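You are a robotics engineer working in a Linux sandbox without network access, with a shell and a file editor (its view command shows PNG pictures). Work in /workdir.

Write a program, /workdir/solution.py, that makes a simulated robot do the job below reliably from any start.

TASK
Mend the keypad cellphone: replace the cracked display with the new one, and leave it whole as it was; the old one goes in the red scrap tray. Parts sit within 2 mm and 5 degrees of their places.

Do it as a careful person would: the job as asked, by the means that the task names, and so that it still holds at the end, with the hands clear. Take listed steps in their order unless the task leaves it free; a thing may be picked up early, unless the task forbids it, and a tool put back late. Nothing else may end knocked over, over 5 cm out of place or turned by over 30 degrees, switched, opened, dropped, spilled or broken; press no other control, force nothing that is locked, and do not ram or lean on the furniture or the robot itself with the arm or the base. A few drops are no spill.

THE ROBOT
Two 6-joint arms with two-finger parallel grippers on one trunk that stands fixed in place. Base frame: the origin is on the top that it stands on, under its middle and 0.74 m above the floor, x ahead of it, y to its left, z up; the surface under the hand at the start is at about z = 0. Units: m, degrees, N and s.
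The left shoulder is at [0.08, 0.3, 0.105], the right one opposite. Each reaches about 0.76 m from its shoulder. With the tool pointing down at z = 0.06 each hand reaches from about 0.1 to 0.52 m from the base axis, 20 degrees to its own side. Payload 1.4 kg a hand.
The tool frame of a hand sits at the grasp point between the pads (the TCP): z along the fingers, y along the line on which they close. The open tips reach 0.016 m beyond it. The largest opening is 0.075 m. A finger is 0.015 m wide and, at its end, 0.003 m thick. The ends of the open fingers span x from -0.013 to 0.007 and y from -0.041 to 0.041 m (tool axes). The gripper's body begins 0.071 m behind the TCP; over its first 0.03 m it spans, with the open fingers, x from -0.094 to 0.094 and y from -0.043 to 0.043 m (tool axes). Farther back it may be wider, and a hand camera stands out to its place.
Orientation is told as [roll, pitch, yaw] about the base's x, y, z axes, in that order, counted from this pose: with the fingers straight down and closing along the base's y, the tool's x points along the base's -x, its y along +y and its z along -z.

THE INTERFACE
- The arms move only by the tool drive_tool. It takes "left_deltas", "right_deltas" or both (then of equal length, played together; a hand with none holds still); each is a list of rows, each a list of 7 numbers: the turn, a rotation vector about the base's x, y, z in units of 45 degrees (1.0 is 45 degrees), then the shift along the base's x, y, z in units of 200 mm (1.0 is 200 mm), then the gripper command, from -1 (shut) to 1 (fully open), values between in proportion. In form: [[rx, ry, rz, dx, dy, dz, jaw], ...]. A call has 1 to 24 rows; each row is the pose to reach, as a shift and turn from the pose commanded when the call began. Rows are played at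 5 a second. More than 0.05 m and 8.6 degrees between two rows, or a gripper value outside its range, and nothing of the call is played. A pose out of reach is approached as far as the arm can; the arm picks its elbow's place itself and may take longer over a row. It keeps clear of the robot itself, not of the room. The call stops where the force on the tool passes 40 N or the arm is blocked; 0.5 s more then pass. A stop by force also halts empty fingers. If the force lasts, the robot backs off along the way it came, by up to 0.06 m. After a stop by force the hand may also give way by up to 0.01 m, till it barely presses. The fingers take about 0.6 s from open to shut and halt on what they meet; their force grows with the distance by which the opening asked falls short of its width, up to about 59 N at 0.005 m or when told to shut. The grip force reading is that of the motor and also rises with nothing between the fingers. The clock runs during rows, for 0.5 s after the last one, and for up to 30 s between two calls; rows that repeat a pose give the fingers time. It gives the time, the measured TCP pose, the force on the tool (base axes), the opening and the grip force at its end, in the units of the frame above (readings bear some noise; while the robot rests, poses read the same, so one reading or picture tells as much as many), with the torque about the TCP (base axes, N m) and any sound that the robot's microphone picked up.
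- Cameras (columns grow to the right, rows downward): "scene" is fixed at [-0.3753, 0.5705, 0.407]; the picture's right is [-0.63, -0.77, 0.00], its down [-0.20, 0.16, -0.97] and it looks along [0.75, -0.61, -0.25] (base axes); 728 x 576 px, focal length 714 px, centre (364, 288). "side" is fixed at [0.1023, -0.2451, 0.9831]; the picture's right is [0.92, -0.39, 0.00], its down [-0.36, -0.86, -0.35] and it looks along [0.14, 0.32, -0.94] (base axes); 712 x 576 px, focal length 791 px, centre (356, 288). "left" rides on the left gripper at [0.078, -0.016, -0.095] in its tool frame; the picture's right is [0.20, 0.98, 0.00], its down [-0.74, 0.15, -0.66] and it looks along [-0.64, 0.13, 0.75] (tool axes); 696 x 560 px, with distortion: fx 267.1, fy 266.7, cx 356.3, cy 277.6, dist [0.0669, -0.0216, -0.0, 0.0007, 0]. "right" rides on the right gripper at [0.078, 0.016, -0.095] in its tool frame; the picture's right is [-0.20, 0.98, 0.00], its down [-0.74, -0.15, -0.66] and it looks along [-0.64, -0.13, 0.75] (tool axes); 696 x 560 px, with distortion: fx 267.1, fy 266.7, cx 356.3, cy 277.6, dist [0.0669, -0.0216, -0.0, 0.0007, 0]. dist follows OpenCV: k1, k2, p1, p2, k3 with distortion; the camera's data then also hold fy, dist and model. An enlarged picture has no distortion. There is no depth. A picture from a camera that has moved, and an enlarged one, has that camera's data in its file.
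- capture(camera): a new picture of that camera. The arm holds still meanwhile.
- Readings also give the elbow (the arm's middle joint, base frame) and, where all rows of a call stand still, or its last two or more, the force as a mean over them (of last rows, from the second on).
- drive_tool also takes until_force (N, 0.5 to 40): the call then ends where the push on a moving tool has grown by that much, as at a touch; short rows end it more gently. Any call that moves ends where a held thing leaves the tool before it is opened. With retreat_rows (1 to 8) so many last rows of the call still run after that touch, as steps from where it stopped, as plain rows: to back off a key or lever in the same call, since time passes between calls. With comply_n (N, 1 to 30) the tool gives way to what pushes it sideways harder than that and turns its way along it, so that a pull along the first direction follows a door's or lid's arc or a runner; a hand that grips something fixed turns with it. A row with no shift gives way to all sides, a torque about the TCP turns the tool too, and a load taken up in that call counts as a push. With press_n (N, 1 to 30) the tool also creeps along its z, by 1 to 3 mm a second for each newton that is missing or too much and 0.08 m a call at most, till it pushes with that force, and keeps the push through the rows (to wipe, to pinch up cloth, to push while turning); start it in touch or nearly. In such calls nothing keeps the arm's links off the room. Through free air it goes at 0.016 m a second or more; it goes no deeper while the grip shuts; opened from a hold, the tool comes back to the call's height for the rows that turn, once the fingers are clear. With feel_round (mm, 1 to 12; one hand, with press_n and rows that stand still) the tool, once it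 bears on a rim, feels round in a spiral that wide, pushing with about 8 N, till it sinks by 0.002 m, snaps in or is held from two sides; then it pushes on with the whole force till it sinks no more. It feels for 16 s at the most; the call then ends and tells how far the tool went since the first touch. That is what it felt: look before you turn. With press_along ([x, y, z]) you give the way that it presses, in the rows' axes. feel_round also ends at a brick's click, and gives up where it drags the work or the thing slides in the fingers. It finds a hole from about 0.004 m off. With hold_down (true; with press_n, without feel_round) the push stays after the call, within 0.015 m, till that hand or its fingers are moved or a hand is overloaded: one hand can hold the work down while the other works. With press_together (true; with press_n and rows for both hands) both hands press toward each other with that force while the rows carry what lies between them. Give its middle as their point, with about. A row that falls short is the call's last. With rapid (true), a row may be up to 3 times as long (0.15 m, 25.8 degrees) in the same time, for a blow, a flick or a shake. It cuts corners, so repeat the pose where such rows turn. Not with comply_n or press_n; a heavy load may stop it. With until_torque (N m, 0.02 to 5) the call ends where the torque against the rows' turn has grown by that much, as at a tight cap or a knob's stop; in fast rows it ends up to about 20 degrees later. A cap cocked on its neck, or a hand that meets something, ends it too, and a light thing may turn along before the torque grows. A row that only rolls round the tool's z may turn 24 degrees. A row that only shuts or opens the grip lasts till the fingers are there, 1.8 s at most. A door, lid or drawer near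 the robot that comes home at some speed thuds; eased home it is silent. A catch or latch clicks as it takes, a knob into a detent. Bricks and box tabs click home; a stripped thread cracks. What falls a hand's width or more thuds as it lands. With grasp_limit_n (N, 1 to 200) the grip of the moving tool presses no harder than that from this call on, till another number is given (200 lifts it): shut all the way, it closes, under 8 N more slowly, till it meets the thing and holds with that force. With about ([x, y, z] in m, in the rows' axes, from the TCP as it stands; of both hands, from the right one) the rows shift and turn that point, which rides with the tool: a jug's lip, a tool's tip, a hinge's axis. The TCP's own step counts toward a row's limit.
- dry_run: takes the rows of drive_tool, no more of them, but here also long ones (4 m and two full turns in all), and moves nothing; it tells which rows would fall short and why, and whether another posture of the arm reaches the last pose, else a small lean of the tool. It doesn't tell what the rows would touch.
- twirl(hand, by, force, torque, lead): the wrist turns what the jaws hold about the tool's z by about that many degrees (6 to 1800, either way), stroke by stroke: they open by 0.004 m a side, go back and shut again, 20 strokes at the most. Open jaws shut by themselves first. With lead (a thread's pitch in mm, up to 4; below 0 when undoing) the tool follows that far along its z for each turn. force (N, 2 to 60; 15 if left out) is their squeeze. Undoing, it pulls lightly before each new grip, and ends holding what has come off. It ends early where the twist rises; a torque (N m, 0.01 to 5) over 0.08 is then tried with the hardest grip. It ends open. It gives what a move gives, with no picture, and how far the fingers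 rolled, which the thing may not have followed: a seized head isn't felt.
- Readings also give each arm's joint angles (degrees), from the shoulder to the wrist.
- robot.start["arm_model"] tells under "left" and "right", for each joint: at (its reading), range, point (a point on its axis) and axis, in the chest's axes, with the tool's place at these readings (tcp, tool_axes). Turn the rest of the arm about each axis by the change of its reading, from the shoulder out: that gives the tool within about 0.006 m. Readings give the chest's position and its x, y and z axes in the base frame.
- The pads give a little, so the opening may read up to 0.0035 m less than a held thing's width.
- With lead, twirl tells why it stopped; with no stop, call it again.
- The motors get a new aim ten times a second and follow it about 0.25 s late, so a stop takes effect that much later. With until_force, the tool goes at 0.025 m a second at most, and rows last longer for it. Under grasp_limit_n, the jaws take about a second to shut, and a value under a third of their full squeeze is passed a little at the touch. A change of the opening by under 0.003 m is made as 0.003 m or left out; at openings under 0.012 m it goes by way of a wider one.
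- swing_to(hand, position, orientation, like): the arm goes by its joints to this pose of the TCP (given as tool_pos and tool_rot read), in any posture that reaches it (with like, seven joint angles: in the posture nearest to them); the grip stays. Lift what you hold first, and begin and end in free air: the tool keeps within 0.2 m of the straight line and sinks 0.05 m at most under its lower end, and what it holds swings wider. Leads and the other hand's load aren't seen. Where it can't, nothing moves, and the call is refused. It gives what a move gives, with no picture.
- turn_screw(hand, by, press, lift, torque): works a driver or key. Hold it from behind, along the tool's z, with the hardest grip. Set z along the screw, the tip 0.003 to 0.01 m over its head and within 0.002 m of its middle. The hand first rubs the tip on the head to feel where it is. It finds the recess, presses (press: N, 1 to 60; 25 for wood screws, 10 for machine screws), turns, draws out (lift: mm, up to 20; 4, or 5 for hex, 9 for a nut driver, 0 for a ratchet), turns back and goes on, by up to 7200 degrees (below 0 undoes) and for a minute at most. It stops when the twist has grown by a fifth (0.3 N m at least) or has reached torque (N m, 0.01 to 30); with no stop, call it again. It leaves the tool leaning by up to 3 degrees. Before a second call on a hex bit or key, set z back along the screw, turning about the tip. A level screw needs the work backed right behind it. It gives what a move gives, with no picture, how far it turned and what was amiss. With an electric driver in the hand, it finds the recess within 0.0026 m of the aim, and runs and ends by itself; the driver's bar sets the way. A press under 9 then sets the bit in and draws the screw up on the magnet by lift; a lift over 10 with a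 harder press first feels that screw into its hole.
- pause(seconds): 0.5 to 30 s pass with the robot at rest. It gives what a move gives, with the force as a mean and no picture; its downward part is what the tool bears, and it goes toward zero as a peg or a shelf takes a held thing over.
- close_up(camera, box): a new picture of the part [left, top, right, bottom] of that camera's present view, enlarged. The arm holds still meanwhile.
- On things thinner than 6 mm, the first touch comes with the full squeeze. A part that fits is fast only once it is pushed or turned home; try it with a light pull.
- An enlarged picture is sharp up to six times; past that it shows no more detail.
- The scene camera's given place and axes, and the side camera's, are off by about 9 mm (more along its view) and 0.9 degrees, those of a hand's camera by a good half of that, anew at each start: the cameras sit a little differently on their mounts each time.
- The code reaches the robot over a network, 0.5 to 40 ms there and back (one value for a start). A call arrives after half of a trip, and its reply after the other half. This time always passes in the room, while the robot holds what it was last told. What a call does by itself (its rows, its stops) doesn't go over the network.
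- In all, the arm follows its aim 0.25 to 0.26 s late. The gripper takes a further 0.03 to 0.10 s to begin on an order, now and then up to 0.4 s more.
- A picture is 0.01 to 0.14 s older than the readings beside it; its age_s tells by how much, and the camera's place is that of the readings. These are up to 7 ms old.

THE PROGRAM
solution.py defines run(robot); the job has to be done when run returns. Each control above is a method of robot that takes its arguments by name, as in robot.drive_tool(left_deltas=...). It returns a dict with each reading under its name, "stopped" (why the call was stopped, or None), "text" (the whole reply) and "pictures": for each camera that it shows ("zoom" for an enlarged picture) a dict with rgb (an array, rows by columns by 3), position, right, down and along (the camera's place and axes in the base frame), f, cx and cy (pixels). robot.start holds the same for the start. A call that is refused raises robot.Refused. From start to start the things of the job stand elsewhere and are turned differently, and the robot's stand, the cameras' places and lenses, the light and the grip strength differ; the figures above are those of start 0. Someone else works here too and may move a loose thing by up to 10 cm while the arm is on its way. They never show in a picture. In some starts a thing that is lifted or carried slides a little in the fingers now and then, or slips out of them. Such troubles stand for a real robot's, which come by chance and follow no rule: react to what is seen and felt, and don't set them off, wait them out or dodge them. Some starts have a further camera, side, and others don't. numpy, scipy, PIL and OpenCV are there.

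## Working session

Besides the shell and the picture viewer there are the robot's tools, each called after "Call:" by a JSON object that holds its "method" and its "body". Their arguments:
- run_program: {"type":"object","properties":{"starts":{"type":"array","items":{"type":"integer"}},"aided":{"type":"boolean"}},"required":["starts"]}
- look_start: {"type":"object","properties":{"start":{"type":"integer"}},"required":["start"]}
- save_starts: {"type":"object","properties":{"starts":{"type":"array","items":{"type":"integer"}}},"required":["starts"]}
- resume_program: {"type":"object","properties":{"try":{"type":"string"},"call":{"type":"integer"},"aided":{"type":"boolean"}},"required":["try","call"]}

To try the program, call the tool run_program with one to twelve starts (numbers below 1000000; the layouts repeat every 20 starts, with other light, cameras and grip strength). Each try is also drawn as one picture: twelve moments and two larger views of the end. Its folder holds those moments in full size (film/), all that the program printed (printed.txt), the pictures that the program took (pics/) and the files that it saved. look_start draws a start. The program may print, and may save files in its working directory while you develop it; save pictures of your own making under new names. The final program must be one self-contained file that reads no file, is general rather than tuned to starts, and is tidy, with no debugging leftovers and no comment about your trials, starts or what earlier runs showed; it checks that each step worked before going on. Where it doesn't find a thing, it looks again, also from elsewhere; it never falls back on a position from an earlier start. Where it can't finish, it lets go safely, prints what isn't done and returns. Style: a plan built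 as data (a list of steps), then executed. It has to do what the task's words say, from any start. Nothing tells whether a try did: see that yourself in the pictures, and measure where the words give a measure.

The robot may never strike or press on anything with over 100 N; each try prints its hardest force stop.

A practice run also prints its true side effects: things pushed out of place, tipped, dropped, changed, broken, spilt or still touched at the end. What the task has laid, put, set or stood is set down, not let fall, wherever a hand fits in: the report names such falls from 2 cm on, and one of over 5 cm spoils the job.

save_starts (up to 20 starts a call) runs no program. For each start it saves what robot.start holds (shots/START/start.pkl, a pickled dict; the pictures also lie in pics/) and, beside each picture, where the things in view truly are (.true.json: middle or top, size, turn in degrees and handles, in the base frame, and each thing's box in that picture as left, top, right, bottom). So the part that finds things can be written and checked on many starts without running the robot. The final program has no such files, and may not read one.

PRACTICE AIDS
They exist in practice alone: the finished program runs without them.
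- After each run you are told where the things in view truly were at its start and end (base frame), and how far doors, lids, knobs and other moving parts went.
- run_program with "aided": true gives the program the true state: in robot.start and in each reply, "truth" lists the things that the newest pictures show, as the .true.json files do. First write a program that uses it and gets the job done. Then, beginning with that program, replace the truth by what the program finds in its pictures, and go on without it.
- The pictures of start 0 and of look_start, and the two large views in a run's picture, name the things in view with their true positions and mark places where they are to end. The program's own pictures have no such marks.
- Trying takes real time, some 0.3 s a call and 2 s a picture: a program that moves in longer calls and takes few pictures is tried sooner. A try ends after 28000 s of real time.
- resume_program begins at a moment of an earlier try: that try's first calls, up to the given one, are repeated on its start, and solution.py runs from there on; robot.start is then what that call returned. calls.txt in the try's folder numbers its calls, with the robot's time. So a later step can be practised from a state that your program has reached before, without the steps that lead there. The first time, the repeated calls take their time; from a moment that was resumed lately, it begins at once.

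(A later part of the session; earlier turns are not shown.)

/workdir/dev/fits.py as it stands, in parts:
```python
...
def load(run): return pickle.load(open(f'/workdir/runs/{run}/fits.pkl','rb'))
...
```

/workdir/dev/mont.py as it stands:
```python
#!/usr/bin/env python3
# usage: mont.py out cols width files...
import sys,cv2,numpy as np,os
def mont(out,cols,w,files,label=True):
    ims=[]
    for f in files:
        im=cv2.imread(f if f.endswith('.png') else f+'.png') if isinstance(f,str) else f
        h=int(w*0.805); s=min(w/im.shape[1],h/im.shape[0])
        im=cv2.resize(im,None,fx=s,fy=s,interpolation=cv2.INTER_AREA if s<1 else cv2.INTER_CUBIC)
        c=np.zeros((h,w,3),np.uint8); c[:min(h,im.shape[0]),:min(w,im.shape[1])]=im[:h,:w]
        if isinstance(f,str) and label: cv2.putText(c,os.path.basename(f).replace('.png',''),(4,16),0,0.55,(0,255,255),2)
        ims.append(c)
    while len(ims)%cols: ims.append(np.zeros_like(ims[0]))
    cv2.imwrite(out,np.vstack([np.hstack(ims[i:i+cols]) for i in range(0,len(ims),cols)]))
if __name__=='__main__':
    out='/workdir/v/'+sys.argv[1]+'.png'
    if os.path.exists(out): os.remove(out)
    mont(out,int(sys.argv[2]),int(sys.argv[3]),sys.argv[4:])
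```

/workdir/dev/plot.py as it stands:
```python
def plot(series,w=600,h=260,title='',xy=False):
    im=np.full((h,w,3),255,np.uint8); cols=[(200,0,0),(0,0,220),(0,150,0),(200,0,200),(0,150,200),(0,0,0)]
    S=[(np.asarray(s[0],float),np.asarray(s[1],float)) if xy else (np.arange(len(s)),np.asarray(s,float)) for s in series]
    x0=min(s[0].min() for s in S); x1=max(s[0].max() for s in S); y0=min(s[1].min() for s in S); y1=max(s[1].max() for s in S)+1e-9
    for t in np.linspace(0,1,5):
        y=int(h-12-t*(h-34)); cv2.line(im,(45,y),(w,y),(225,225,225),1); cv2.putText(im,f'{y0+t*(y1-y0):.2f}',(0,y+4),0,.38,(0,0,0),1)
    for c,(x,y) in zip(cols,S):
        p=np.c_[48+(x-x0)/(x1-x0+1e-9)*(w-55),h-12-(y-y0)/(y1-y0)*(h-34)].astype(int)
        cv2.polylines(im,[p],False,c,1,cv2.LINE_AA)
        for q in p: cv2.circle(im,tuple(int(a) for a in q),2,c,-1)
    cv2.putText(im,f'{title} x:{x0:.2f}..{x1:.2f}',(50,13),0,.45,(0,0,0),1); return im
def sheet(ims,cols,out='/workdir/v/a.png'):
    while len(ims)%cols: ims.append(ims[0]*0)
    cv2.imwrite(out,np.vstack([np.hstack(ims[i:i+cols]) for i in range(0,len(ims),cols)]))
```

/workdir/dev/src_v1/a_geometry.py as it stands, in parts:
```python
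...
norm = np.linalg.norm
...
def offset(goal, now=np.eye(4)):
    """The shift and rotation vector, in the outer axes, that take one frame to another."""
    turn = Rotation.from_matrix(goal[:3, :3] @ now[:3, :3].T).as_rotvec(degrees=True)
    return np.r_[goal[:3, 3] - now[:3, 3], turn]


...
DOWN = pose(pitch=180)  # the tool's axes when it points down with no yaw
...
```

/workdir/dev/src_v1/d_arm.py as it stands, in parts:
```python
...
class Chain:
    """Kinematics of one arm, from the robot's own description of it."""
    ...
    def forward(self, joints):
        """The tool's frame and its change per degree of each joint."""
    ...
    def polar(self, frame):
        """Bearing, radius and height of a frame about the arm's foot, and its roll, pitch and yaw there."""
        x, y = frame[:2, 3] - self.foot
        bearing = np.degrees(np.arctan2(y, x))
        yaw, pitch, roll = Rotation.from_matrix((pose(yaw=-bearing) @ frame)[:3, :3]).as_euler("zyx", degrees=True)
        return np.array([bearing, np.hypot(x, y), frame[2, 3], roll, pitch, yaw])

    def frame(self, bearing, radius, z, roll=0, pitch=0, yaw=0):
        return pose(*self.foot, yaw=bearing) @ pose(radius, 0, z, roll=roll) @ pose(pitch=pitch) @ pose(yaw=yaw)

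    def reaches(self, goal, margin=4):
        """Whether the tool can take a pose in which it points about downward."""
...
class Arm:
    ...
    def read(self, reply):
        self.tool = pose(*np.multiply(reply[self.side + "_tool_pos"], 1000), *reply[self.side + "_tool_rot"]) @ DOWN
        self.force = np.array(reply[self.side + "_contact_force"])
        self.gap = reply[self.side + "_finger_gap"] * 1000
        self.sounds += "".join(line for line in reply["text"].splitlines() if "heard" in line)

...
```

View /workdir/start0/pics/000_scene.png

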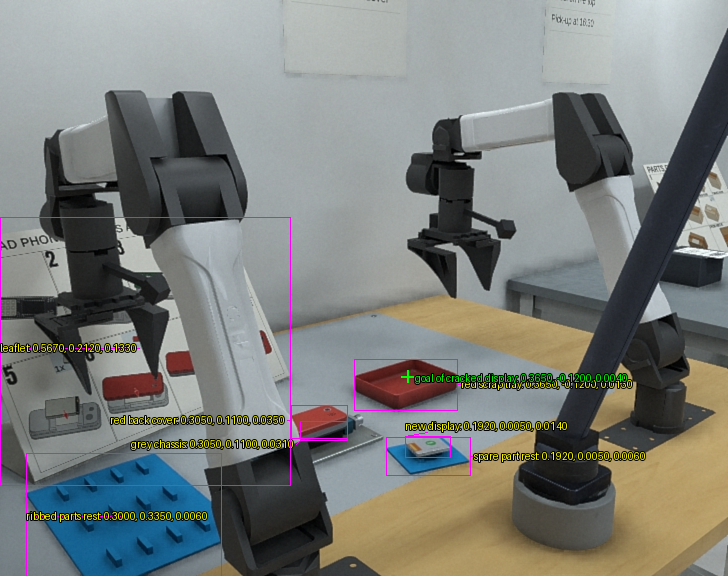

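```bash
cd /workdir; for r in 013_start6 013_start13; do echo $r; grep -E 'MISS|SEATED|^ *[0-9]+ ==|!!' runs/$r/log.txt | cut -c1-130 | tail -75; done; cat dev/x_id.py | head -60
```

```text
013_start6
   0 == survey  t=0
  18 == put_aside back cover  t=30.5
  55 == put_aside battery  t=71.5
  91 == put_aside chassis  t=117.8
 113 == put_aside board  t=151.0
 145 == discard cracked display t=188.3
 171 !! Lost('the cracked display is not where it was')
 171 == recover  t=234.5
 182 == discard cracked display t=249.3
 186 !! Lost('the cracked display is not where it was')
 186 == recover  t=260.1
 193 == discard cracked display t=271.3
 229 == put_in new display t=312.4
 233 !! Lost('the new display is not where it was')
 233 == recover  t=322.6
 248 == put_in new display t=343.6
 252 !! Lost('the new display is not where it was')
 252 == recover  t=348.5
 256 == put_in new display t=353.9
 260 !! Lost('the new display is not where it was')
 260 == recover  t=358.9
 264 == put_in new display t=364.3
 292 !! Lost('the new display is not where it was')
 292 == recover  t=404.7
013_start13
 246 MISS [-0.53 -0.63 3.83 -0.00 0.27 0.05] [ 0.5 -2.2  0.6]
 248 MISS [-0.18 -0.28 4.11 0.23 0.21 0.16] [-0.9  0.  -1.5]
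 250 MISS [-0.50 1.09 3.47 0.22 0.11 0.37] [ 1.8 -1.8  0.7]
 252 MISS [-0.42 0.56 2.22 -0.02 0.07 0.42] [ 1.3 -2.4  0.4]
 254 MISS [-0.40 0.29 1.00 0.02 -0.14 0.35] [ 2.1 -2.3  1. ]
 256 MISS [0.01 0.40 0.49 0.01 -0.07 0.38] [-0.8  1.4  4.2]
 258 MISS [0.14 0.45 0.61 0.24 0.10 -0.20] [ 2.2 -0.3 10.3]
 261 SEATED new display [0.25 0.48 -0.39 0.42 -0.64 -0.30]
 261 == put_in board t=329.9
 262 !! Trouble('the left arm was stopped: stopped in row 2 (left hand): the force on the tool passed its limit at 54 N (the readi
 262 == recover  t=330.9
 264 == put_in board t=333.7
 286 MISS [-0.13 0.67 6.29 -0.23 -0.81 -0.06] [-0.2  0.   1.1]
 288 MISS [0.93 0.47 3.70 -0.48 -0.71 -0.20] [ 0.3 -0.5  0.2]
 290 MISS [1.73 0.45 4.44 0.09 -0.15 -0.48] [-0.2  0.2 -1.2]
 292 MISS [0.63 -0.39 5.90 0.09 0.08 0.06] [-1.4  1.3 -2. ]
 294 MISS [0.54 -0.45 6.01 0.03 0.10 0.11] [ 2.  -2.5 -0.4]
 296 MISS [-0.85 0.01 5.46 0.24 0.27 0.38] [ 1.6 -3.2  0.7]
 298 MISS [-1.13 0.43 5.49 0.12 0.24 0.24] [ 0.2 -1.  -2.1]
 300 MISS [-0.40 0.47 6.04 -0.16 0.13 0.14] [-0.8  0.4 -0.5]
 302 MISS [0.84 -0.34 5.98 -0.08 0.70 0.11] [ 1.9 -2.9 -0.1]
 304 MISS [-0.17 -1.38 5.78 0.08 0.68 -0.23] [ 1.1 -2.4 -0.8]
 306 MISS [0.09 -0.06 5.52 -0.52 -0.33 -0.41] [ 1.  -2.6  1.2]
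 308 MISS [0.31 0.14 3.41 -0.11 -0.44 -0.33] [ 1.5 -1.9  0.6]
 310 MISS [0.05 0.15 1.75 0.06 -0.56 -0.01] [ 1.8 -1.   0.7]
 312 MISS [-0.55 -0.09 2.43 0.66 -0.38 0.23] [-1.2  2.3  5.5]
 314 MISS [-0.19 -0.02 2.04 0.28 0.30 0.09] [-1.5  0.6 10.7]
 317 SEATED board [-0.59 0.30 1.03 2.32 0.86 0.18]
 317 == put_in chassis t=392.5
 338 MISS [0.14 0.59 7.07 -0.29 -0.72 0.25] [-0.9  0.8  1. ]
 340 MISS [0.98 -0.57 5.74 0.03 -0.29 -0.46] [-0.4  0.7  1.3]
 342 MISS [0.50 -0.23 5.07 0.05 -0.09 -0.44] [-1.2  1.1  0.5]
 344 MISS [0.70 0.10 5.26 0.02 0.03 -0.44] [-1.2  2.4 -0.4]
 346 MISS [0.20 0.70 5.13 0.19 -0.11 0.06] [-0.3  0.5 -1.2]
 348 MISS [-0.02 0.56 4.97 0.15 -0.10 0.05] [ 1.1 -2.5  0. ]
 350 MISS [0.26 0.73 4.14 0.10 0.05 0.28] [-1.5  0.8  0.4]
 352 MISS [-0.85 -0.15 2.55 -0.15 -0.00 0.24] [ 0.   0.6 -0.5]
 354 MISS [-0.86 0.03 1.70 0.22 -0.03 0.18] [-2.   1.3  5. ]
 356 MISS [-0.85 0.19 1.40 0.54 0.20 0.07] [-0.9 -0.4  8.5]
 358 MISS [-2.13 0.01 0.58 0.83 -0.18 -0.01] [-0.5 -1.8 25.1]
 361 SEATED chassis [-0.98 0.28 2.77 1.24 -1.81 0.39]
 361 == put_in battery t=436.5
 382 MISS [0.26 0.60 7.76 -0.50 -0.13 -0.27] [0. 0. 2.]
 384 MISS [-0.26 -1.30 4.73 -1.07 0.52 -1.12] [1.  0.1 0.1]
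 386 MISS [-0.16 -0.51 7.16 0.36 -0.19 0.77] [ 1.  -1.3 -0.7]
 388 MISS [-0.33 -0.19 7.28 0.57 -0.10 0.72] [ 1.5  0.4 -1. ]
 390 MISS [0.40 0.90 6.53 0.64 -0.04 0.05] [-2.1  2.9 -1.6]
 392 MISS [0.78 0.98 5.11 0.28 0.04 -0.11] [-3.3  3.6 -0.6]
 394 MISS [-0.06 -0.21 3.82 -0.08 0.35 -0.19] [ 1.4 -2.2  0. ]
 396 MISS [0.06 0.03 1.40 -0.04 0.01 -0.20] [ 1.2 -2.6  0.1]
 398 MISS [0.12 0.15 0.32 0.29 -0.22 0.04] [ 1.6 -3.4  5.7]
 400 MISS [0.08 0.17 0.30 0.39 -0.15 0.08] [-0.7 -2.4 10.4]
 403 SEATED battery [-0.01 0.11 0.42 0.76 0.00 -0.15]
 403 == put_in back cover t=474.5
 428 MISS [1.42 0.56 8.32 0.19 -0.52 -0.22] [0.4 1.  1.7]
 430 MISS [0.51 0.32 6.02 -0.14 -0.03 -0.21] [-0.9  1.3 -0.1]
 432 MISS [0.56 0.38 6.09 -0.06 -0.11 -0.24] [ 1.2 -1.7 -0.6]
 434 MISS [0.61 0.40 6.22 -0.13 -0.05 -0.26] [-0.5  0.5 -1.3]
 436 MISS [-0.04 0.16 7.71 0.15 0.01 0.18] [ 1.5 -0.7 -2.7]
 438 MISS [-0.07 0.21 7.93 0.00 -0.10 0.20] [ 1.7 -1.3  0.8]
 440 MISS [-2.78 -1.73 5.93 -0.34 -0.32 0.16] [ 0.4 -1.5  0.9]
 442 MISS [0.46 0.20 5.39 -0.33 0.30 0.11] [-1.6  2.6 -1.2]
 444 MISS [0.75 -0.10 3.03 -0.09 0.37 -0.12] [ 1.  -0.6  1.2]
 446 MISS [1.46 0.09 0.33 0.29 -0.28 -0.22] [ 2.2 -3.4  4.2]
 448 !! Lost('the phone is not where it was')
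 448 == recover  t=526.1
 453 == put_in back cover t=533.1
 455 !! Trouble("a place is out of the arm's reach")
 455 == recover  t=536.6
 455 == put_in back cover t=536.6
 455 !! Trouble("a place is out of the arm's reach")
 455 == recover  t=536.6
 455 == put_in back cover t=536.6
 455 !! Trouble("a place is out of the arm's reach")
 455 == recover  t=536.6

PROF=dict(slow=((6,10,10,8,6,4,2.5,1,0,0),(.5,1,1,.5,0,0,0,0,0,0)),
 mid=((8,12,12,9,6,3,0,0),(.5,1,1,0,0,0,0,0)),
 fast=((8,12,12,12,6,0,0),(.5,1,1,0,0,0,0)),
 step=((8,12,12,12,12,0,0),(.5,1,1,0,0,0,0)),
 step6=((6,6,6,6,6,0,0),(.5,1,1,0,0,0,0)),
 both=((8,12,12,12,6,0,0),(.5,1,1,1,.5,0,0)),
 creep=((6,10,10,8,6,4,3,2.5,2,1.5,1.2,.9,.6,.3,0,0),(.5,1,1,.8,.6,.4,.3,.25,.2,.15,.12,.09,.06,.03,0,0)))
def _run(robot):
    arm=Arm(robot,'left'); arm.move(arm.chain.frame(0,270,130)@DOWN); rng=np.random.default_rng(1); out=[]
    for r in (410,290):
        arm.move(arm.chain.frame(-45,r,70,yaw=-45)@DOWN); arm.jaws(50)
        up=np.r_[0,0,1,0,0,0]; rad=np.r_[0,0,0,arm.tool[:2,3]-arm.chain.foot,0]; rad/=norm(rad); R=pose(yaw=45)[:3,:3]
        c=np.zeros(6); T0=arm.tool
        for mode,(Z,A) in PROF.items():
            E=[];S=[]
            for k in range(20):
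                d=np.r_[rng.normal(0,.7,3),rng.normal(0,.2,3)]-0.5*c; c=c+d; arm.opening=50
                arm.drive([d+up*a+rad*1.5*b for a,b in zip(Z,A)]); e=offset(arm.tool,T0)-c; E.append(np.r_[R@e[:3],R@e[3:]])
                if k%4==3:
                    T=arm.tool; arm.jaws(42); S.append(R@offset(arm.tool,T)[:3]); arm.jaws(50)
            out.append((r,mode,E,S)); print(r,mode,'mean',f6(np.mean(E,0)[:3]),'sd',f6(np.std(E,0)),'sink',f6(np.array(S)[:,2]))
    pickle.dump(out,open('id.pkl','wb'))
```

```bash
cd /workdir; awk '$1>=264 && $1<=283 || $1>=308 && $1<=318' runs/013_start13/log.txt | cut -c1-230; grep truth runs/013_start13/log.txt | tail -4 | cut -c1-600
```

```text
 264    l 5x[0.00 0.00 35.40 -0.00 -0.00 -0.00]  T [251.10 84.40 78.00 1.00 -1.80 -89.30] F [1.0, -0.3, -1.1] gap 63.6  ['stops so far: 1, the hardest at 54 N']
 264 truth new display [255.0, 92.0, 25.0] -90.0 0; long green board [326.0, 335.0, 13.0] 90.0 0; white battery [159.0, 169.0, 3.0] -90.0 0; grey chassis [208.0, -61.0, 6.0] -90.0 0; red back cover [249.0, 336.0, 10.0] 91.0 0; spa
 264 == put_in board t=333.7
 264 -- obtain board left t=333.7
 264 -- pick_up board left t=333.7
 264 -- close_in left board  t=333.7
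 265    l 24x[80.76 177.07 1.43 -3.34 1.57 129.34]  T [329.00 263.30 79.40 -1.70 -1.40 39.10] F [3.1, -0.2, 1.0] gap 56.6  ['stops so far: 1, the hardest at 54 N']
 266    l 15x[-5.19 75.63 0.57 -1.56 -0.31 51.19]  T [324.10 338.70 80.40 -2.60 -0.50 90.90] F [-0.1, -1.1, -0.4] gap 56.6  ['stops so far: 1, the hardest at 54 N']
 267   search q267 board 0.83/240 moved [1.70 -1.82 -0.88 -0.79 -0.26 0.29] at [329.21 339.00 11.73 -3.63 -0.77 91.69] 0.3s
 268    l 5x[2.63 -0.30 -29.25 0.29 -1.03 0.78]  T [326.90 338.50 52.90 -3.90 -0.80 92.00] F [-0.9, 0.4, 1.7] gap 56.6  ['stops so far: 1, the hardest at 54 N']
 269   track q269 board 0.82/240 moved [-0.69 0.61 -0.31 1.17 -0.21 -0.31] at [328.64 338.30 11.38 -2.46 -0.99 91.40] 0.0s
 270    l 5x[0.70 -0.65 -17.05 0.15 1.44 -0.58]  T [327.10 336.70 35.80 -2.70 -0.50 91.60] F [-1.1, 0.8, 1.5] gap 56.6  ['stops so far: 1, the hardest at 54 N']
 271   track q271 board 0.78/194 moved [-0.98 0.62 0.83 -0.14 0.43 -0.19] at [328.02 337.28 12.17 -2.60 -0.57 91.19] 0.0s
 272    l 3x[0.08 0.38 -5.15 0.07 0.10 -0.41]  T [327.80 337.00 30.50 -2.80 -0.60 91.60] F [-1.7, 1.2, 0.7] gap 56.6  ['stops so far: 1, the hardest at 54 N']
 273   track q273 board 0.79/194 moved [0.11 0.25 -0.11 -0.09 0.08 0.04] at [327.77 337.39 12.05 -2.69 -0.49 91.22] 0.0s
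 274    l 3x[-0.71 0.25 -3.97 -0.11 0.11 -0.38]  T [327.60 337.80 26.70 -2.50 -0.50 91.50] F [-0.6, 0.0, 1.4] gap 56.6  ['stops so far: 1, the hardest at 54 N']
 275   track q275 board 0.79/194 moved [0.87 0.05 0.17 -0.06 0.15 0.19] at [327.69 338.26 12.22 -2.75 -0.33 91.40] 0.0s
 275 -- grasp left board t=348.5
 276    l 3x[0.00 0.00 0.00 0.00 0.00 0.00] {'grasp_limit_n': 20} T [327.50 337.40 25.50 -2.50 -0.60 91.10] F [3.3, 1.2, 1.1] gap 41.4  ['stops so far: 1, the hardest at 54 N']
 276 -- lift left t=351.1
 277    l 9x[-1.43 -0.21 29.97 0.00 0.00 0.00]  T [327.60 338.10 53.70 -3.00 -0.70 91.30] F [0.2, -0.2, -2.6] gap 41.4  ['stops so far: 1, the hardest at 54 N']
 278   search q278 board 0.78/180 moved [-0.31 -0.35 0.56 -1.11 -0.24 -0.29] at [328.22 338.68 41.01 -4.35 -0.68 91.33] 0.2s
 279    l 5x[0.00 0.00 26.30 0.00 0.00 -0.00]  T [327.90 337.80 80.60 -2.90 -0.70 91.20] F [-0.4, -0.4, -2.1] gap 41.4  ['stops so far: 1, the hardest at 54 N']
 280    l 24x[-33.81 -176.47 -0.43 3.92 -0.28 -129.11]  T [293.40 159.70 81.80 0.00 -3.00 -37.00] F [-1.8, 0.1, -0.6] gap 41.4  ['stops so far: 1, the hardest at 54 N']
 281    l 15x[-44.49 -57.33 -0.17 0.72 -0.75 -51.13]  SEAT [1.42 -1.56 40.82 0.24 -0.10 0.29] F [2.7, -2.9, 0.9] gap 41.4  ['stops so far: 1, the hardest at 54 N']
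 282   search q282 board 0.74/180 moved [0.02 0.04 0.01 -0.71 0.14 -0.01] at [248.70 103.10 67.62 -1.06 -1.95 -88.88] 0.2s
 282   search q282 phone 0.91/212 moved [1.67 1.26 2.39 0.02 -1.27 0.07] at [250.86 100.64 2.21 -0.57 -3.26 -89.08] 0.6s
 283    l 5x[2.43 0.26 -22.81 -1.31 -0.51 -0.17]  SEAT [-1.74 -0.20 17.80 0.11 0.52 0.00] F [-1.0, -0.3, 1.1] gap 41.4  ['stops so far: 1, the hardest at 54 N']
 308   search q308 board 0.77/180 moved [0.09 0.05 -0.15 0.31 0.07 0.05] at [251.81 103.82 32.13 -0.50 -3.55 -89.16] 0.3s
 308   track q308 phone 0.78/239 moved [0.05 -0.15 -0.05 0.10 0.07 -0.03] at [251.48 102.48 1.75 -0.41 -3.11 -88.83] 0.0s
 308 MISS [0.31 0.14 3.41 -0.11 -0.44 -0.33] [ 1.5 -1.9  0.6]
 309    l 3x[-0.19 0.07 -2.50 0.44 -0.08 0.33]  SEAT [0.61 -0.51 1.69 0.10 -0.44 -0.23] F [1.8, -1.0, 0.7] gap 41.4  ['stops so far: 1, the hardest at 54 N']
 310   search q310 board 0.74/180 moved [-0.01 -0.04 0.01 -0.02 -0.01 -0.03] at [251.12 103.43 30.44 -0.32 -3.56 -89.09] 0.2s
 310   track q310 phone 0.79/240 moved [0.49 -0.68 -0.05 0.02 0.11 -0.25] at [250.80 101.97 1.73 -0.37 -2.99 -89.08] 0.0s
 310 MISS [0.05 0.15 1.75 0.06 -0.56 -0.01] [ 1.8 -1.   0.7]
 311    l 3x[-0.15 -0.21 -2.49 0.56 0.07 0.01]  SEAT [0.01 -0.04 0.44 0.07 -0.27 0.19] F [-1.2, 2.3, 5.5] gap 41.4  ['stops so far: 1, the hardest at 54 N']
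 312   search q312 board 0.81/180 moved [-0.48 -0.17 0.68 0.63 0.51 -0.04] at [250.75 103.91 29.79 0.32 -2.75 -88.93] 0.3s
 312   track q312 phone 0.81/239 moved [-0.25 -0.10 -1.31 0.03 0.63 -0.08] at [250.69 102.15 0.41 -0.33 -2.37 -89.17] 0.0s
 312 MISS [-0.55 -0.09 2.43 0.66 -0.38 0.23] [-1.2  2.3  5.5]
 313    l 3x[0.23 -0.72 -2.47 0.37 0.66 -0.26]  SEAT [-0.55 -0.26 1.62 0.35 0.42 0.03] F [-1.5, 0.6, 10.7] gap 41.4  ['stops so far: 1, the hardest at 54 N']
 314   search q314 board 0.82/180 moved [0.18 0.09 -0.24 -0.07 -0.17 0.05] at [250.67 103.69 28.74 -0.06 -2.11 -89.08] 0.3s
 314   track q314 phone 0.81/240 moved [-0.15 -0.14 -0.67 0.00 -0.05 -0.01] at [250.55 102.27 -0.27 -0.33 -2.41 -89.17] 0.1s
 314 MISS [-0.19 -0.02 2.04 0.28 0.30 0.09] [-1.5  0.6 10.7]
 314 -- release left t=388.4
 315    l 3x[0.00 0.00 0.00 0.00 0.00 0.00]  T [250.90 104.50 42.10 1.40 -2.70 -89.10] F [0.4, 1.0, 0.6] gap 52.4  ['stops so far: 1, the hardest at 54 N']
 316    l 5x[0.01 0.66 17.99 0.00 0.00 0.00]  T [253.20 102.90 53.50 1.40 -2.70 -89.00] F [0.1, -0.1, -2.0] gap 52.4  ['stops so far: 1, the hardest at 54 N']
 317   track q317 board 0.75/240 moved [-0.97 0.57 0.26 2.07 0.45 0.27] at [251.22 104.67 28.97 2.00 -1.67 -88.82] 0.0s
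 317   track q317 phone 0.74/253 moved [-0.51 0.25 1.28 0.03 -0.11 0.16] at [250.80 102.84 1.00 -0.31 -2.52 -89.02] 0.0s
 317 SEATED board [-0.59 0.30 1.03 2.32 0.86 0.18]
 317 truth new display [255.0, 92.0, 25.0] -90.0 0; long green board [255.0, 110.0, 29.0] -90.0 0; white battery [159.0, 169.0, 3.0] -90.0 0; grey chassis [208.0, -61.0, 6.0] -90.0 0; red back cover [249.0, 336.0, 10.0] 91.0 0; sp
 317 == put_in chassis t=392.5
 317 -- obtain chassis left t=392.5
 317 -- pick_up chassis left t=392.5
 317 -- close_in left chassis  t=392.5
 318    l 5x[0.00 0.00 26.50 -0.00 -0.00 -0.00]  T [252.70 103.90 79.90 1.40 -2.60 -89.00] F [0.7, -0.8, -0.9] gap 61.5  ['stops so far: 1, the hardest at 54 N']
 455 truth new display [255.0, 92.0, 25.0] -90.0 0; white battery [255.0, 108.0, 34.0] -91.0 0; grey chassis [255.0, 110.0, 31.0] -90.0 0; red back cover [260.0, 115.0, 67.0] -90.0 1; cracked display [316.0, -119.0, 6.0] 90.0 0; spare part rest [136.0, 44.0, 6.0] -101.0 0; ribbed parts rest [250.0, 335.0, 6.0] -90.0 0; red scrap tray [315.0, -120.0, 13.0] -90.0 0
 455 truth new display [255.0, 92.0, 25.0] -90.0 0; white battery [255.0, 108.0, 34.0] -91.0 0; grey chassis [255.0, 110.0, 31.0] -90.0 0; red back cover [260.0, 115.0, 67.0] -90.0 1; cracked display [316.0, -119.0, 6.0] 90.0 0; spare part rest [136.0, 44.0, 6.0] -101.0 0; ribbed parts rest [250.0, 335.0, 6.0] -90.0 0; red scrap tray [315.0, -120.0, 13.0] -90.0 0
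 455 truth new display [255.0, 92.0, 25.0] -90.0 0; white battery [255.0, 108.0, 34.0] -91.0 0; grey chassis [255.0, 110.0, 31.0] -90.0 0; red back cover [260.0, 115.0, 67.0] -90.0 1; cracked display [316.0, -119.0, 6.0] 90.0 0; spare part rest [136.0, 44.0, 6.0] -101.0 0; ribbed parts rest [250.0, 335.0, 6.0] -90.0 0; red scrap tray [315.0, -120.0, 13.0] -90.0 0
 455 truth new display [255.0, 92.0, 25.0] -90.0 0; white battery [255.0, 108.0, 34.0] -91.0 0; grey chassis [255.0, 110.0, 31.0] -90.0 0; red back cover [260.0, 115.0, 67.0] -90.0 1; cracked display [316.0, -119.0, 6.0] 90.0 0; spare part rest [136.0, 44.0, 6.0] -101.0 0; ribbed parts rest [250.0, 335.0, 6.0] -90.0 0; red scrap tray [315.0, -120.0, 13.0] -90.0 0
```

```bash
cd /workdir; awk '$1>=355 && $1<=361 || $1>=257 && $1<=262' runs/013_start13/log.txt | cut -c1-260; grep -h -A3 'press_n' runs/0*/calls.txt | head -20 | cut -c1-300; sed -n 350,362p runs/013_start13/calls.txt | cut -c1-400
```

```text
 257    l 3x[-0.43 -0.10 -2.49 0.07 -0.01 -0.38]  SEAT [0.15 0.25 0.18 0.18 0.13 -0.21] F [2.2, -0.3, 10.3] gap 34.2  
 258   search q258 new display 0.88/120 moved [-0.07 -0.01 0.09 0.13 0.07 -0.04] at [250.50 84.91 23.99 -0.34 -1.89 -89.37] 0.1s
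 258   track q258 phone 0.89/434 moved [-0.11 -0.17 -0.31 0.07 0.11 -0.05] at [249.55 102.21 -0.23 -0.58 -1.99 -89.16] 0.0s
 258 MISS [0.14 0.45 0.61 0.24 0.10 -0.20] [ 2.2 -0.3 10.3]
 258 -- release left t=321.3
 259    l 3x[0.00 0.00 0.00 0.00 0.00 0.00]  T [250.00 86.30 40.80 1.00 -1.70 -89.00] F [0.3, -0.1, 1.1] gap 38.5  
 260    l 5x[0.10 0.59 17.99 0.00 0.00 0.00]  T [249.80 86.10 43.40 0.80 -1.80 -89.00] F [-5.1, 10.8, -32.5] gap 38.5  
 261   track q261 new display 0.88/138 moved [0.11 -0.05 2.10 0.29 -0.88 -0.05] at [250.46 84.87 26.10 -0.05 -2.77 -89.41] 0.0s
 261   track q261 phone 0.87/439 moved [0.06 -0.07 3.06 0.11 -0.13 0.05] at [249.51 102.25 2.83 -0.48 -2.12 -89.11] 0.0s
 261 SEATED new display [0.25 0.48 -0.39 0.42 -0.64 -0.30]
 261 truth new display [255.0, 92.0, 25.0] -90.0 0; long green board [326.0, 335.0, 13.0] 90.0 0; white battery [159.0, 169.0, 3.0] -90.0 0; grey chassis [208.0, -61.0, 6.0] -90.0 0; red back cover [249.0, 336.0, 10.0] 91.0 0; spare part rest [136.0, 44.0, 6.0
 261 == put_in board t=329.9
 261 -- obtain board left t=329.9
 261 -- pick_up board left t=329.9
 261 -- close_in left board  t=329.9
 262    l 5x[0.00 0.00 36.60 -0.00 0.00 -0.00]  T [249.00 88.30 45.10 0.60 -1.10 -89.10] F [0.0, -0.4, 0.9] gap 53.5 stopped in row 2 (left hand): the force on the tool passed its limit at 54 N (the readings are from after the stop); the commanded pose is now 
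 262 !! Trouble('the left arm was stopped: stopped in row 2 (left hand): the force on the tool passed its limit at 54 N (the readings are from after the stop); the commanded pose is now the measured one')
 262 truth new display [255.0, 92.0, 25.0] -90.0 0; long green board [326.0, 335.0, 13.0] 90.0 0; white battery [159.0, 169.0, 3.0] -90.0 0; grey chassis [208.0, -61.0, 6.0] -90.0 0; red back cover [249.0, 336.0, 10.0] 91.0 0; spare part rest [136.0, 44.0, 6.0
 262 == recover  t=330.9
 355    l 3x[0.04 -0.97 -2.46 0.02 0.22 -0.19]  SEAT [-0.95 -0.00 0.90 0.42 0.17 0.18] F [-0.9, -0.4, 8.5] gap 46.1  ['stops so far: 1, the hardest at 54 N']
 356   search q356 chassis 0.87/214 moved [-0.00 0.00 0.03 0.05 -0.09 0.02] at [251.08 104.48 25.54 -0.01 -2.17 -88.71] 0.3s
 356   track q356 phone 0.75/154 moved [-0.06 -0.22 -0.47 -0.07 -0.12 0.12] at [250.69 102.57 0.10 -0.55 -2.38 -88.78] 0.1s
 356 MISS [-0.85 0.19 1.40 0.54 0.20 0.07] [-0.9 -0.4  8.5]
 357    l 15x[0.00 0.00 0.00 0.00 0.00 0.00] {'press_n': 25} SEAT [-2.57 -1.22 -2.05 0.64 0.70 0.08] F [-0.5, -1.8, 25.1] gap 46.1  ['heard: snap', 'stops so far: 1, the hardest at 54 N']
 358   search q358 chassis 0.88/214 moved [0.01 -0.01 -0.02 -0.12 -0.00 -0.02] at [249.60 106.02 22.01 -0.03 -1.68 -88.73] 0.2s
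 358   track q358 phone 0.57/156 moved [-0.81 -1.36 -2.68 -0.31 0.88 0.07] at [249.28 103.23 -2.60 -0.86 -1.50 -88.72] 0.0s
 358 MISS [-2.13 0.01 0.58 0.83 -0.18 -0.01] [-0.5 -1.8 25.1]
 358 -- release left t=433.6
 359    l 3x[0.00 0.00 0.00 0.00 0.00 0.00]  T [250.50 104.40 31.90 -0.60 -1.50 -88.70] F [-0.7, 0.0, 1.3] gap 57.1  ['stops so far: 1, the hardest at 54 N']
 360    l 5x[-0.00 0.53 17.99 0.00 0.00 0.00]  T [251.80 103.50 47.00 -0.60 -1.80 -88.60] F [0.8, -1.1, -2.5] gap 57.1  ['stops so far: 1, the hardest at 54 N']
 361   track q361 chassis 0.91/260 moved [1.31 1.08 3.67 0.41 -0.35 -0.06] at [250.71 104.84 25.72 0.38 -2.02 -88.79] 0.0s
 361   track q361 phone 0.59/152 moved [-0.46 0.76 1.48 -0.01 1.30 -0.45] at [250.05 103.75 -1.14 -0.86 -0.21 -89.19] 0.1s
 361 SEATED chassis [-0.98 0.28 2.77 1.24 -1.81 0.39]
 361 truth new display [255.0, 92.0, 25.0] -90.0 0; long green board [255.0, 110.0, 29.0] -90.0 0; white battery [159.0, 169.0, 3.0] -90.0 0; grey chassis [255.0, 110.0, 31.0] -90.0 0; red back cover [249.0, 336.0, 10.0] 91.0 0; spare part rest [136.0, 44.0, 6
 361 == put_in battery t=436.5
 361 -- obtain battery left t=436.5
 361 -- pick_up battery left t=436.5
 361 -- close_in left battery  t=436.5
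350 425.3 s close_up
351 426.7 s drive_tool
352 426.7 s close_up
353 428.2 s drive_tool
354 428.3 s close_up
355 429.7 s drive_tool
356 429.7 s close_up
357 433.6 s drive_tool
358 433.6 s close_up
359 435.0 s drive_tool
360 436.5 s drive_tool
361 436.6 s close_up
362 438.3 s drive_tool
```

```bash
cd /workdir; cat > dev/flip.py <<'E'
import re,glob,numpy as np
for f in sorted(glob.glob('runs/01[23]_*/log.txt')):
    L=[l for l in open(f)]; prev=None
    for l in L:
        m=re.match(r'\s*(\d+)\s+([lr]) (\d+)x\[(.*?)\].*?(T|SEAT) \[(.*?)\]',l)
        if not m: continue
        d=np.array(m[4].split(),float); T=np.array(m[6].split(),float)
        if prev is not None and m[5]=='T' and prev[0]=='T' and prev[2]==m[2] and d[2]>15 and d[2]<31 and np.hypot(*d[:2])<2.5 and prev[3]:
            foot=np.array([60,300 if m[2]=='l' else -300]); u=T[:2]-foot; r=np.linalg.norm(u); u/=r; e=T[:3]-prev[1][:3]-d[:3]
            print(f[5:16],m[1],m[2],'r %.0f rad %.1f tan %.1f z %.1f'%(r,e[:2]@u,u[0]*e[1]-u[1]*e[0],e[2]))
        prev=(m[5],T,m[2],not d.any())
E
python3 dev/flip.py
```

```text
012_start0/ 48 l r 243 rad 1.0 tan 0.4 z -1.6
012_start0/ 82 l r 172 rad 2.4 tan -1.9 z -0.3
012_start0/ 105 l r 229 rad 1.2 tan -0.0 z -2.3
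012_start0/ 132 l r 319 rad 1.0 tan -0.7 z -1.6
012_start0/ 163 l r 406 rad 1.5 tan 0.9 z -4.0
012_start11 52 l r 298 rad 0.6 tan 0.1 z -1.6
012_start11 81 l r 225 rad 2.2 tan -0.4 z -1.7
012_start11 112 l r 348 rad -1.3 tan 0.2 z -3.8
012_start11 148 l r 371 rad 0.2 tan -0.8 z -3.1
013_start0/ 40 l r 245 rad 1.4 tan 1.0 z -2.0
013_start0/ 64 l r 172 rad 1.5 tan -0.4 z -1.8
013_start0/ 88 l r 225 rad 1.4 tan -0.2 z -1.9
013_start0/ 117 l r 319 rad 0.6 tan -0.1 z -2.4
013_start0/ 170 l r 404 rad 0.8 tan -0.3 z -3.6
013_start0/ 186 r r 338 rad 0.8 tan 0.4 z -3.5
013_start0/ 197 r r 357 rad 0.6 tan 0.2 z -3.9
013_start0/ 220 l r 333 rad 1.5 tan 0.0 z -23.5
013_start0/ 256 l r 336 rad 1.7 tan 1.3 z -2.0
013_start0/ 274 l r 327 rad 2.2 tan -2.7 z -5.1
013_start0/ 297 l r 317 rad 1.4 tan 0.1 z -0.0
013_start0/ 316 l r 313 rad -2.5 tan -1.0 z -5.8
013_start0/ 330 l r 226 rad 1.1 tan 0.2 z -2.9
013_start0/ 344 l r 317 rad 4.1 tan -0.5 z -15.9
013_start0/ 358 l r 172 rad 1.8 tan 0.2 z -1.3
013_start0/ 378 l r 316 rad 1.3 tan -1.3 z -7.3
013_start0/ 397 l r 245 rad 1.8 tan 0.8 z -1.5
013_start0/ 528 l r 317 rad 1.1 tan -1.6 z -3.7
013_start11 41 l r 298 rad 1.5 tan 0.1 z -1.1
013_start11 74 l r 225 rad 1.1 tan 0.0 z -0.7
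013_start11 111 l r 348 rad -0.4 tan 0.4 z -3.4
013_start11 146 l r 371 rad 0.4 tan 0.2 z -3.1
013_start11 179 l r 254 rad 1.3 tan 0.1 z -1.6
013_start11 199 r r 440 rad 1.1 tan -0.2 z -2.0
013_start11 210 r r 366 rad 0.8 tan 0.3 z -3.3
013_start11 229 r r 273 rad 1.4 tan -0.8 z -1.5
013_start11 236 r r 430 rad 1.2 tan -0.3 z -2.2
013_start11 254 l r 254 rad 1.4 tan 0.5 z -2.8
013_start11 271 l r 319 rad 0.1 tan -0.2 z -2.9
013_start11 305 l r 425 rad 0.1 tan -0.8 z -14.3
013_start11 331 l r 371 rad -0.9 tan -0.4 z -3.5
013_start11 363 l r 420 rad 10.4 tan -1.1 z -5.0
013_start11 377 l r 351 rad 0.8 tan -0.3 z -4.3
013_start13 46 l r 197 rad 3.0 tan 0.6 z -1.5
013_start13 73 l r 170 rad 2.7 tan 0.1 z -0.2
013_start13 94 l r 397 rad 2.4 tan -0.3 z -3.2
013_start13 146 l r 272 rad 1.7 tan -0.4 z -1.8
013_start13 174 l r 422 rad 0.5 tan -0.3 z -4.7
013_start13 191 r r 214 rad 2.5 tan 0.6 z -0.2
013_start13 201 r r 315 rad 0.9 tan 0.4 z -2.8
013_start13 216 l r 272 rad 1.8 tan -1.3 z -3.8
013_start13 260 l r 286 rad 0.4 tan -0.7 z -15.4
013_start13 277 l r 270 rad 1.6 tan 0.7 z -1.8
013_start13 316 l r 276 rad 3.2 tan 0.1 z -6.6
013_start13 330 l r 394 rad 1.8 tan 0.0 z -5.5
013_start13 360 l r 275 rad 1.9 tan -0.1 z -2.9
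013_start13 374 l r 168 rad 3.1 tan -0.1 z -1.6
013_start13 402 l r 276 rad 3.4 tan 0.3 z -5.6
013_start13 419 l r 196 rad 2.4 tan 1.0 z -2.0
013_start6/ 54 l r 308 rad 2.5 tan 0.5 z -1.4
013_start6/ 90 l r 237 rad 2.8 tan 0.4 z -2.2
013_start6/ 112 l r 210 rad 2.0 tan -0.6 z -1.2
013_start6/ 144 l r 380 rad 2.0 tan -0.0 z -3.4
013_start6/ 166 l r 387 rad 0.7 tan -1.0 z -3.5
013_start6/ 228 r r 433 rad 0.4 tan 0.2 z -4.0
013_start6/ 287 r r 396 rad 1.2 tan 0.2 z -3.3
```

```bash
cd /workdir; grep -H 'heard' runs/01[234]*/log.txt | sed 's/runs.//; s/.log.txt//' | cut -c1-210; grep -l -i 'snap' runs/00*/printed.txt
```

```text
012_start0:  35    l 9x[-0.58 0.89 29.98 0.00 0.00 0.00]  SEAT [1.78 1.28 28.54 0.10 -0.10 0.00] F [0.8, 0.4, -2.8] gap 47.0  ['heard: pop']
012_start0:  98    l 9x[-0.48 0.58 29.99 0.00 0.00 0.00]  SEAT [1.32 1.35 26.56 0.10 -0.00 -0.10] F [0.5, -0.5, -2.3] gap 46.2  ['heard: pop']
012_start11:  37    l 9x[1.39 0.62 29.96 0.00 0.00 0.00]  SEAT [0.45 -0.42 27.81 -0.10 0.10 0.10] F [-1.2, 1.8, -1.1] gap 47.1  ['heard: pop']
012_start11: 104    l 9x[1.43 0.53 29.96 0.00 0.00 0.00]  SEAT [1.31 0.92 27.76 0.10 -0.10 -0.00] F [-2.2, 2.2, -1.4] gap 46.3  ['heard: pop']
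013_start0:  30    l 9x[-0.63 0.92 29.98 0.00 0.00 0.00]  SEAT [0.91 0.65 26.38 -0.00 -0.00 -0.10] F [0.9, 0.0, -2.1] gap 47.0  ['heard: pop']
013_start0:  82    l 9x[-0.57 0.76 29.98 0.00 0.00 0.00]  SEAT [0.57 0.49 27.49 -0.10 0.10 -0.10] F [-0.3, -0.2, -1.4] gap 46.2  ['heard: pop']
013_start0: 425    l 15x[0.00 0.00 0.00 0.00 0.00 0.00] {'press_n': 25} SEAT [-4.15 -1.84 -0.95 0.38 -2.26 -0.05] F [-0.6, -2.2, 25.6] gap 47.0  ['heard: snap']
013_start11:  32    l 9x[1.29 0.61 29.97 0.00 0.00 0.00]  SEAT [2.04 2.00 29.87 0.50 -0.50 -0.12] F [-3.5, 2.4, -1.7] gap 47.1  ['heard: pop']
013_start11: 104    l 9x[1.45 0.60 29.96 0.00 0.00 0.00]  SEAT [1.19 0.20 27.82 0.10 -0.10 -0.00] F [-2.6, 3.0, -2.8] gap 46.0  ['heard: pop']
013_start11: 394    l 15x[0.00 0.00 0.00 0.00 0.00 0.00] {'press_n': 25} SEAT [-1.96 -1.44 -3.43 0.68 0.28 -0.15] F [0.7, -2.3, 26.8] gap 46.3  ['heard: snap']
013_start11: 396    l 5x[-0.00 0.00 43.00 -0.00 0.00 -0.00]  SEAT [1.48 -1.12 23.38 -0.23 0.76 -0.05] F [-0.9, 1.0, -2.0] gap 46.3  ['heard: pop']
013_start11: 418    l 15x[0.00 0.00 0.00 0.00 0.00 0.00] {'press_n': 25} SEAT [-2.14 -1.38 -3.50 0.54 0.16 -0.20] F [1.0, -2.1, 25.4] gap 46.3  ['heard: snap']
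013_start11: 420    l 5x[0.00 0.00 43.00 -0.00 0.00 0.00]  SEAT [3.12 -1.21 21.74 -0.40 0.45 -0.19] F [0.7, -0.9, -3.2] gap 46.3  ['heard: pop']
013_start11: 463    l 15x[0.00 0.00 0.00 0.00 0.00 0.00] {'press_n': 25} SEAT [-2.09 -1.29 -3.32 0.37 0.10 -0.35] F [0.4, -2.9, 25.8] gap 46.3  ['heard: snap']
013_start11: 465    l 5x[0.00 0.00 43.00 -0.00 0.00 0.00]  SEAT [0.92 -2.20 23.62 -0.95 0.47 -0.16] F [1.2, -0.8, -1.2] gap 46.3  ['heard: pop']
013_start13:  35    l 3x[0.00 0.00 0.00 0.00 0.00 0.00] {'grasp_limit_n': 200} T [251.70 103.60 50.60 0.10 -2.70 -88.80] F [-0.9, 0.3, 0.2] gap 46.9  ['heard: pop']
013_start13:  87    l 9x[0.22 1.33 29.97 0.00 0.00 0.00]  SEAT [3.29 1.42 26.50 0.20 -0.30 -0.00] F [0.1, -0.2, -3.0] gap 46.1  ['heard: pop']
013_start13: 357    l 15x[0.00 0.00 0.00 0.00 0.00 0.00] {'press_n': 25} SEAT [-2.57 -1.22 -2.05 0.64 0.70 0.08] F [-0.5, -1.8, 25.1] gap 46.1  ['heard: snap', 'stops so far: 1, the hardest at 54 N']
013_start6:  44    l 9x[-1.33 1.89 29.91 0.00 0.00 0.00]  SEAT [1.11 0.85 28.49 0.20 -0.10 0.00] F [0.5, -0.3, -2.9] gap 47.2  ['heard: pop']
013_start6: 105    l 9x[-1.50 1.77 29.91 0.00 0.00 0.00]  SEAT [0.86 2.52 26.61 0.21 -0.10 0.11] F [0.9, -1.4, -1.7] gap 46.1  ['heard: pop']
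```

```bash
cd /workdir; export OMP_NUM_THREADS=1 OPENBLAS_NUM_THREADS=1; cat > dev/t10.py <<'E'
exec(open('/workdir/dev/new.py').read())
S=pickle.load(open('shots/0/start.pkl','rb')); c=Chain(S['arm_model']['left'],S['chest position']); print(c.range.T, c.zero)
for z in (18,30,55,80):
  for m in (1,4,8):
    rs=[r for r in range(100,500,5) if c.reaches(c.frame(0,r,z)@DOWN,m)]
    ys=[y for y in range(-180,180,2) if c.reaches(c.frame(0,250,z,yaw=y)@DOWN,m)]
    print(z,m,rs[0],rs[-1],ys[0],ys[-1])
print([b for b in range(-180,180,5) if c.reaches(c.frame(b,250,50)@DOWN,4)])
E
python3 dev/t10.py
```

```text
[[-148.  -88.    2.  -88.    2. -118.]
 [ 173.  118.  175.   88.  178.  118.]] [ 0.24 24.58 75.55 79.44 89.42  0.68]
18 1 100 465 -126 126
18 4 100 460 -122 122
18 8 100 450 -118 118
30 1 100 460 -126 126
30 4 100 455 -122 122
30 8 100 445 -118 118
55 1 100 445 -126 126
55 4 100 435 -122 122
55 8 100 425 -118 118
80 1 100 425 -126 126
80 4 100 415 -122 122
80 8 100 400 -118 118
[-165, -160, -155, -150, -145, -140, -135, -130, -125, -120, -115, -110, -105, -100, -95, -90, -85, -80, -75, -70, -65, -60, -55, -50, -45, -40, -35, -30, -25, -20, -15, -10, -5, 0, 5, 10, 15, 20, 25, 30, 35, 40, 45, 50, 55, 60, 65, 70, 75, 80, 85, 90, 95, 100, 105, 110, 115, 120, 125, 130, 135, 140]
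```

```bash
cd /workdir; export OMP_NUM_THREADS=1 OPENBLAS_NUM_THREADS=1; cat > dev/t10.py <<'E'
exec(open('/workdir/dev/new.py').read())
S=pickle.load(open('shots/0/start.pkl','rb')); c=Chain(S['arm_model']['left'],S['chest position']); print(S['arm_model']['left'])
print(c.range, c.axes, c.points)
def ik(self,goal):
        bearing, *_, yaw = self.polar(goal @ DOWN)
        joints = np.array([bearing, 15, 100, 65, 90, yaw])
        joints[[0, 5]] *= np.sign(self.axes[[0, 5], 2])
        for _ in range(25):
            frame, slope = self.forward(joints)
            step = np.linalg.solve(slope, offset(goal, frame))
            joints = joints + step / max(1, abs(step).max() / 20)
        return joints
for y in (0,60,110,126): print(y,ik(c,c.frame(0,250,30,yaw=y)@DOWN), c.reaches(c.frame(0,250,30,yaw=y)@DOWN,1))
for r in (120,150,190): print(r,ik(c,c.frame(0,r,20)@DOWN))
E
python3 dev/t10.py
```

```text
{'at': [0.24, 24.58, 0.0, 75.55, 79.44, 89.42, 0.68], 'range': [[-148.0, 173.0], [-88.0, 118.0], [0.0, 0.0], [2.0, 175.0], [-88.0, 88.0], [2.0, 178.0], [-118.0, 118.0]], 'point': [[0.06, 0.3, -0.0409], [0.08, 0.2999, 0.0], [0.08, 0.2999, 0.0], [0.1898, 0.2994, 0.2401], [0.4416, 0.2984, 0.2561], [0.4816, 0.2982, 0.1824], [0.4424, 0.298, 0.1468]], 'axis': [[0.0, 0.0, -1.0], [0.0042, 1.0, 0.0], [0.0, 0.0, 0.0], [0.0042, 1.0, 0.0], [0.0042, 1.0, 0.0], [1.0, -0.0042, 0.0076], [-0.0075, 0.0101, 0.9999]], 'slides': [False, False, False, False, False, False, False], 'tcp': [0.3994, 0.2964, 0.0155], 'tool_axes': [[-0.9999, -0.0076, -0.0074], [-0.0076, 0.9999, -0.0102], [0.0075, -0.0101, -0.9999]]}
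[[-148.  173.]
 [ -88.  118.]
 [   2.  175.]
 [ -88.   88.]
 [   2.  178.]
 [-118.  118.]] [[ 0.    0.   -1.  ]
 [ 0.    1.    0.  ]
 [ 0.    1.    0.  ]
 [ 0.    1.    0.  ]
 [ 1.   -0.    0.01]
 [-0.01  0.01  1.  ]] [[ 60.  300.   64.2]
 [ 80.  299.9 105.1]
 [189.8 299.4 345.2]
 [441.6 298.4 361.2]
 [481.6 298.2 287.5]
 [442.4 298.  251.9]]
0 [  0.     8.84 117.22  53.95  90.     0.01] True
60 [ -7.97   4.82 121.77  53.41  90.    52.03] True
110 [ -9.99  -2.96 129.7   53.27  90.   100.01] True
126 [ -9.04  -5.57 132.09  53.49  90.   116.96] True
120 [  0.01 -20.07 145.41  54.66  90.     0.01]
150 [  0.01 -12.34 140.13  52.21  90.     0.01]
190 [  0.01  -2.99 132.22  50.77  90.     0.01]
```

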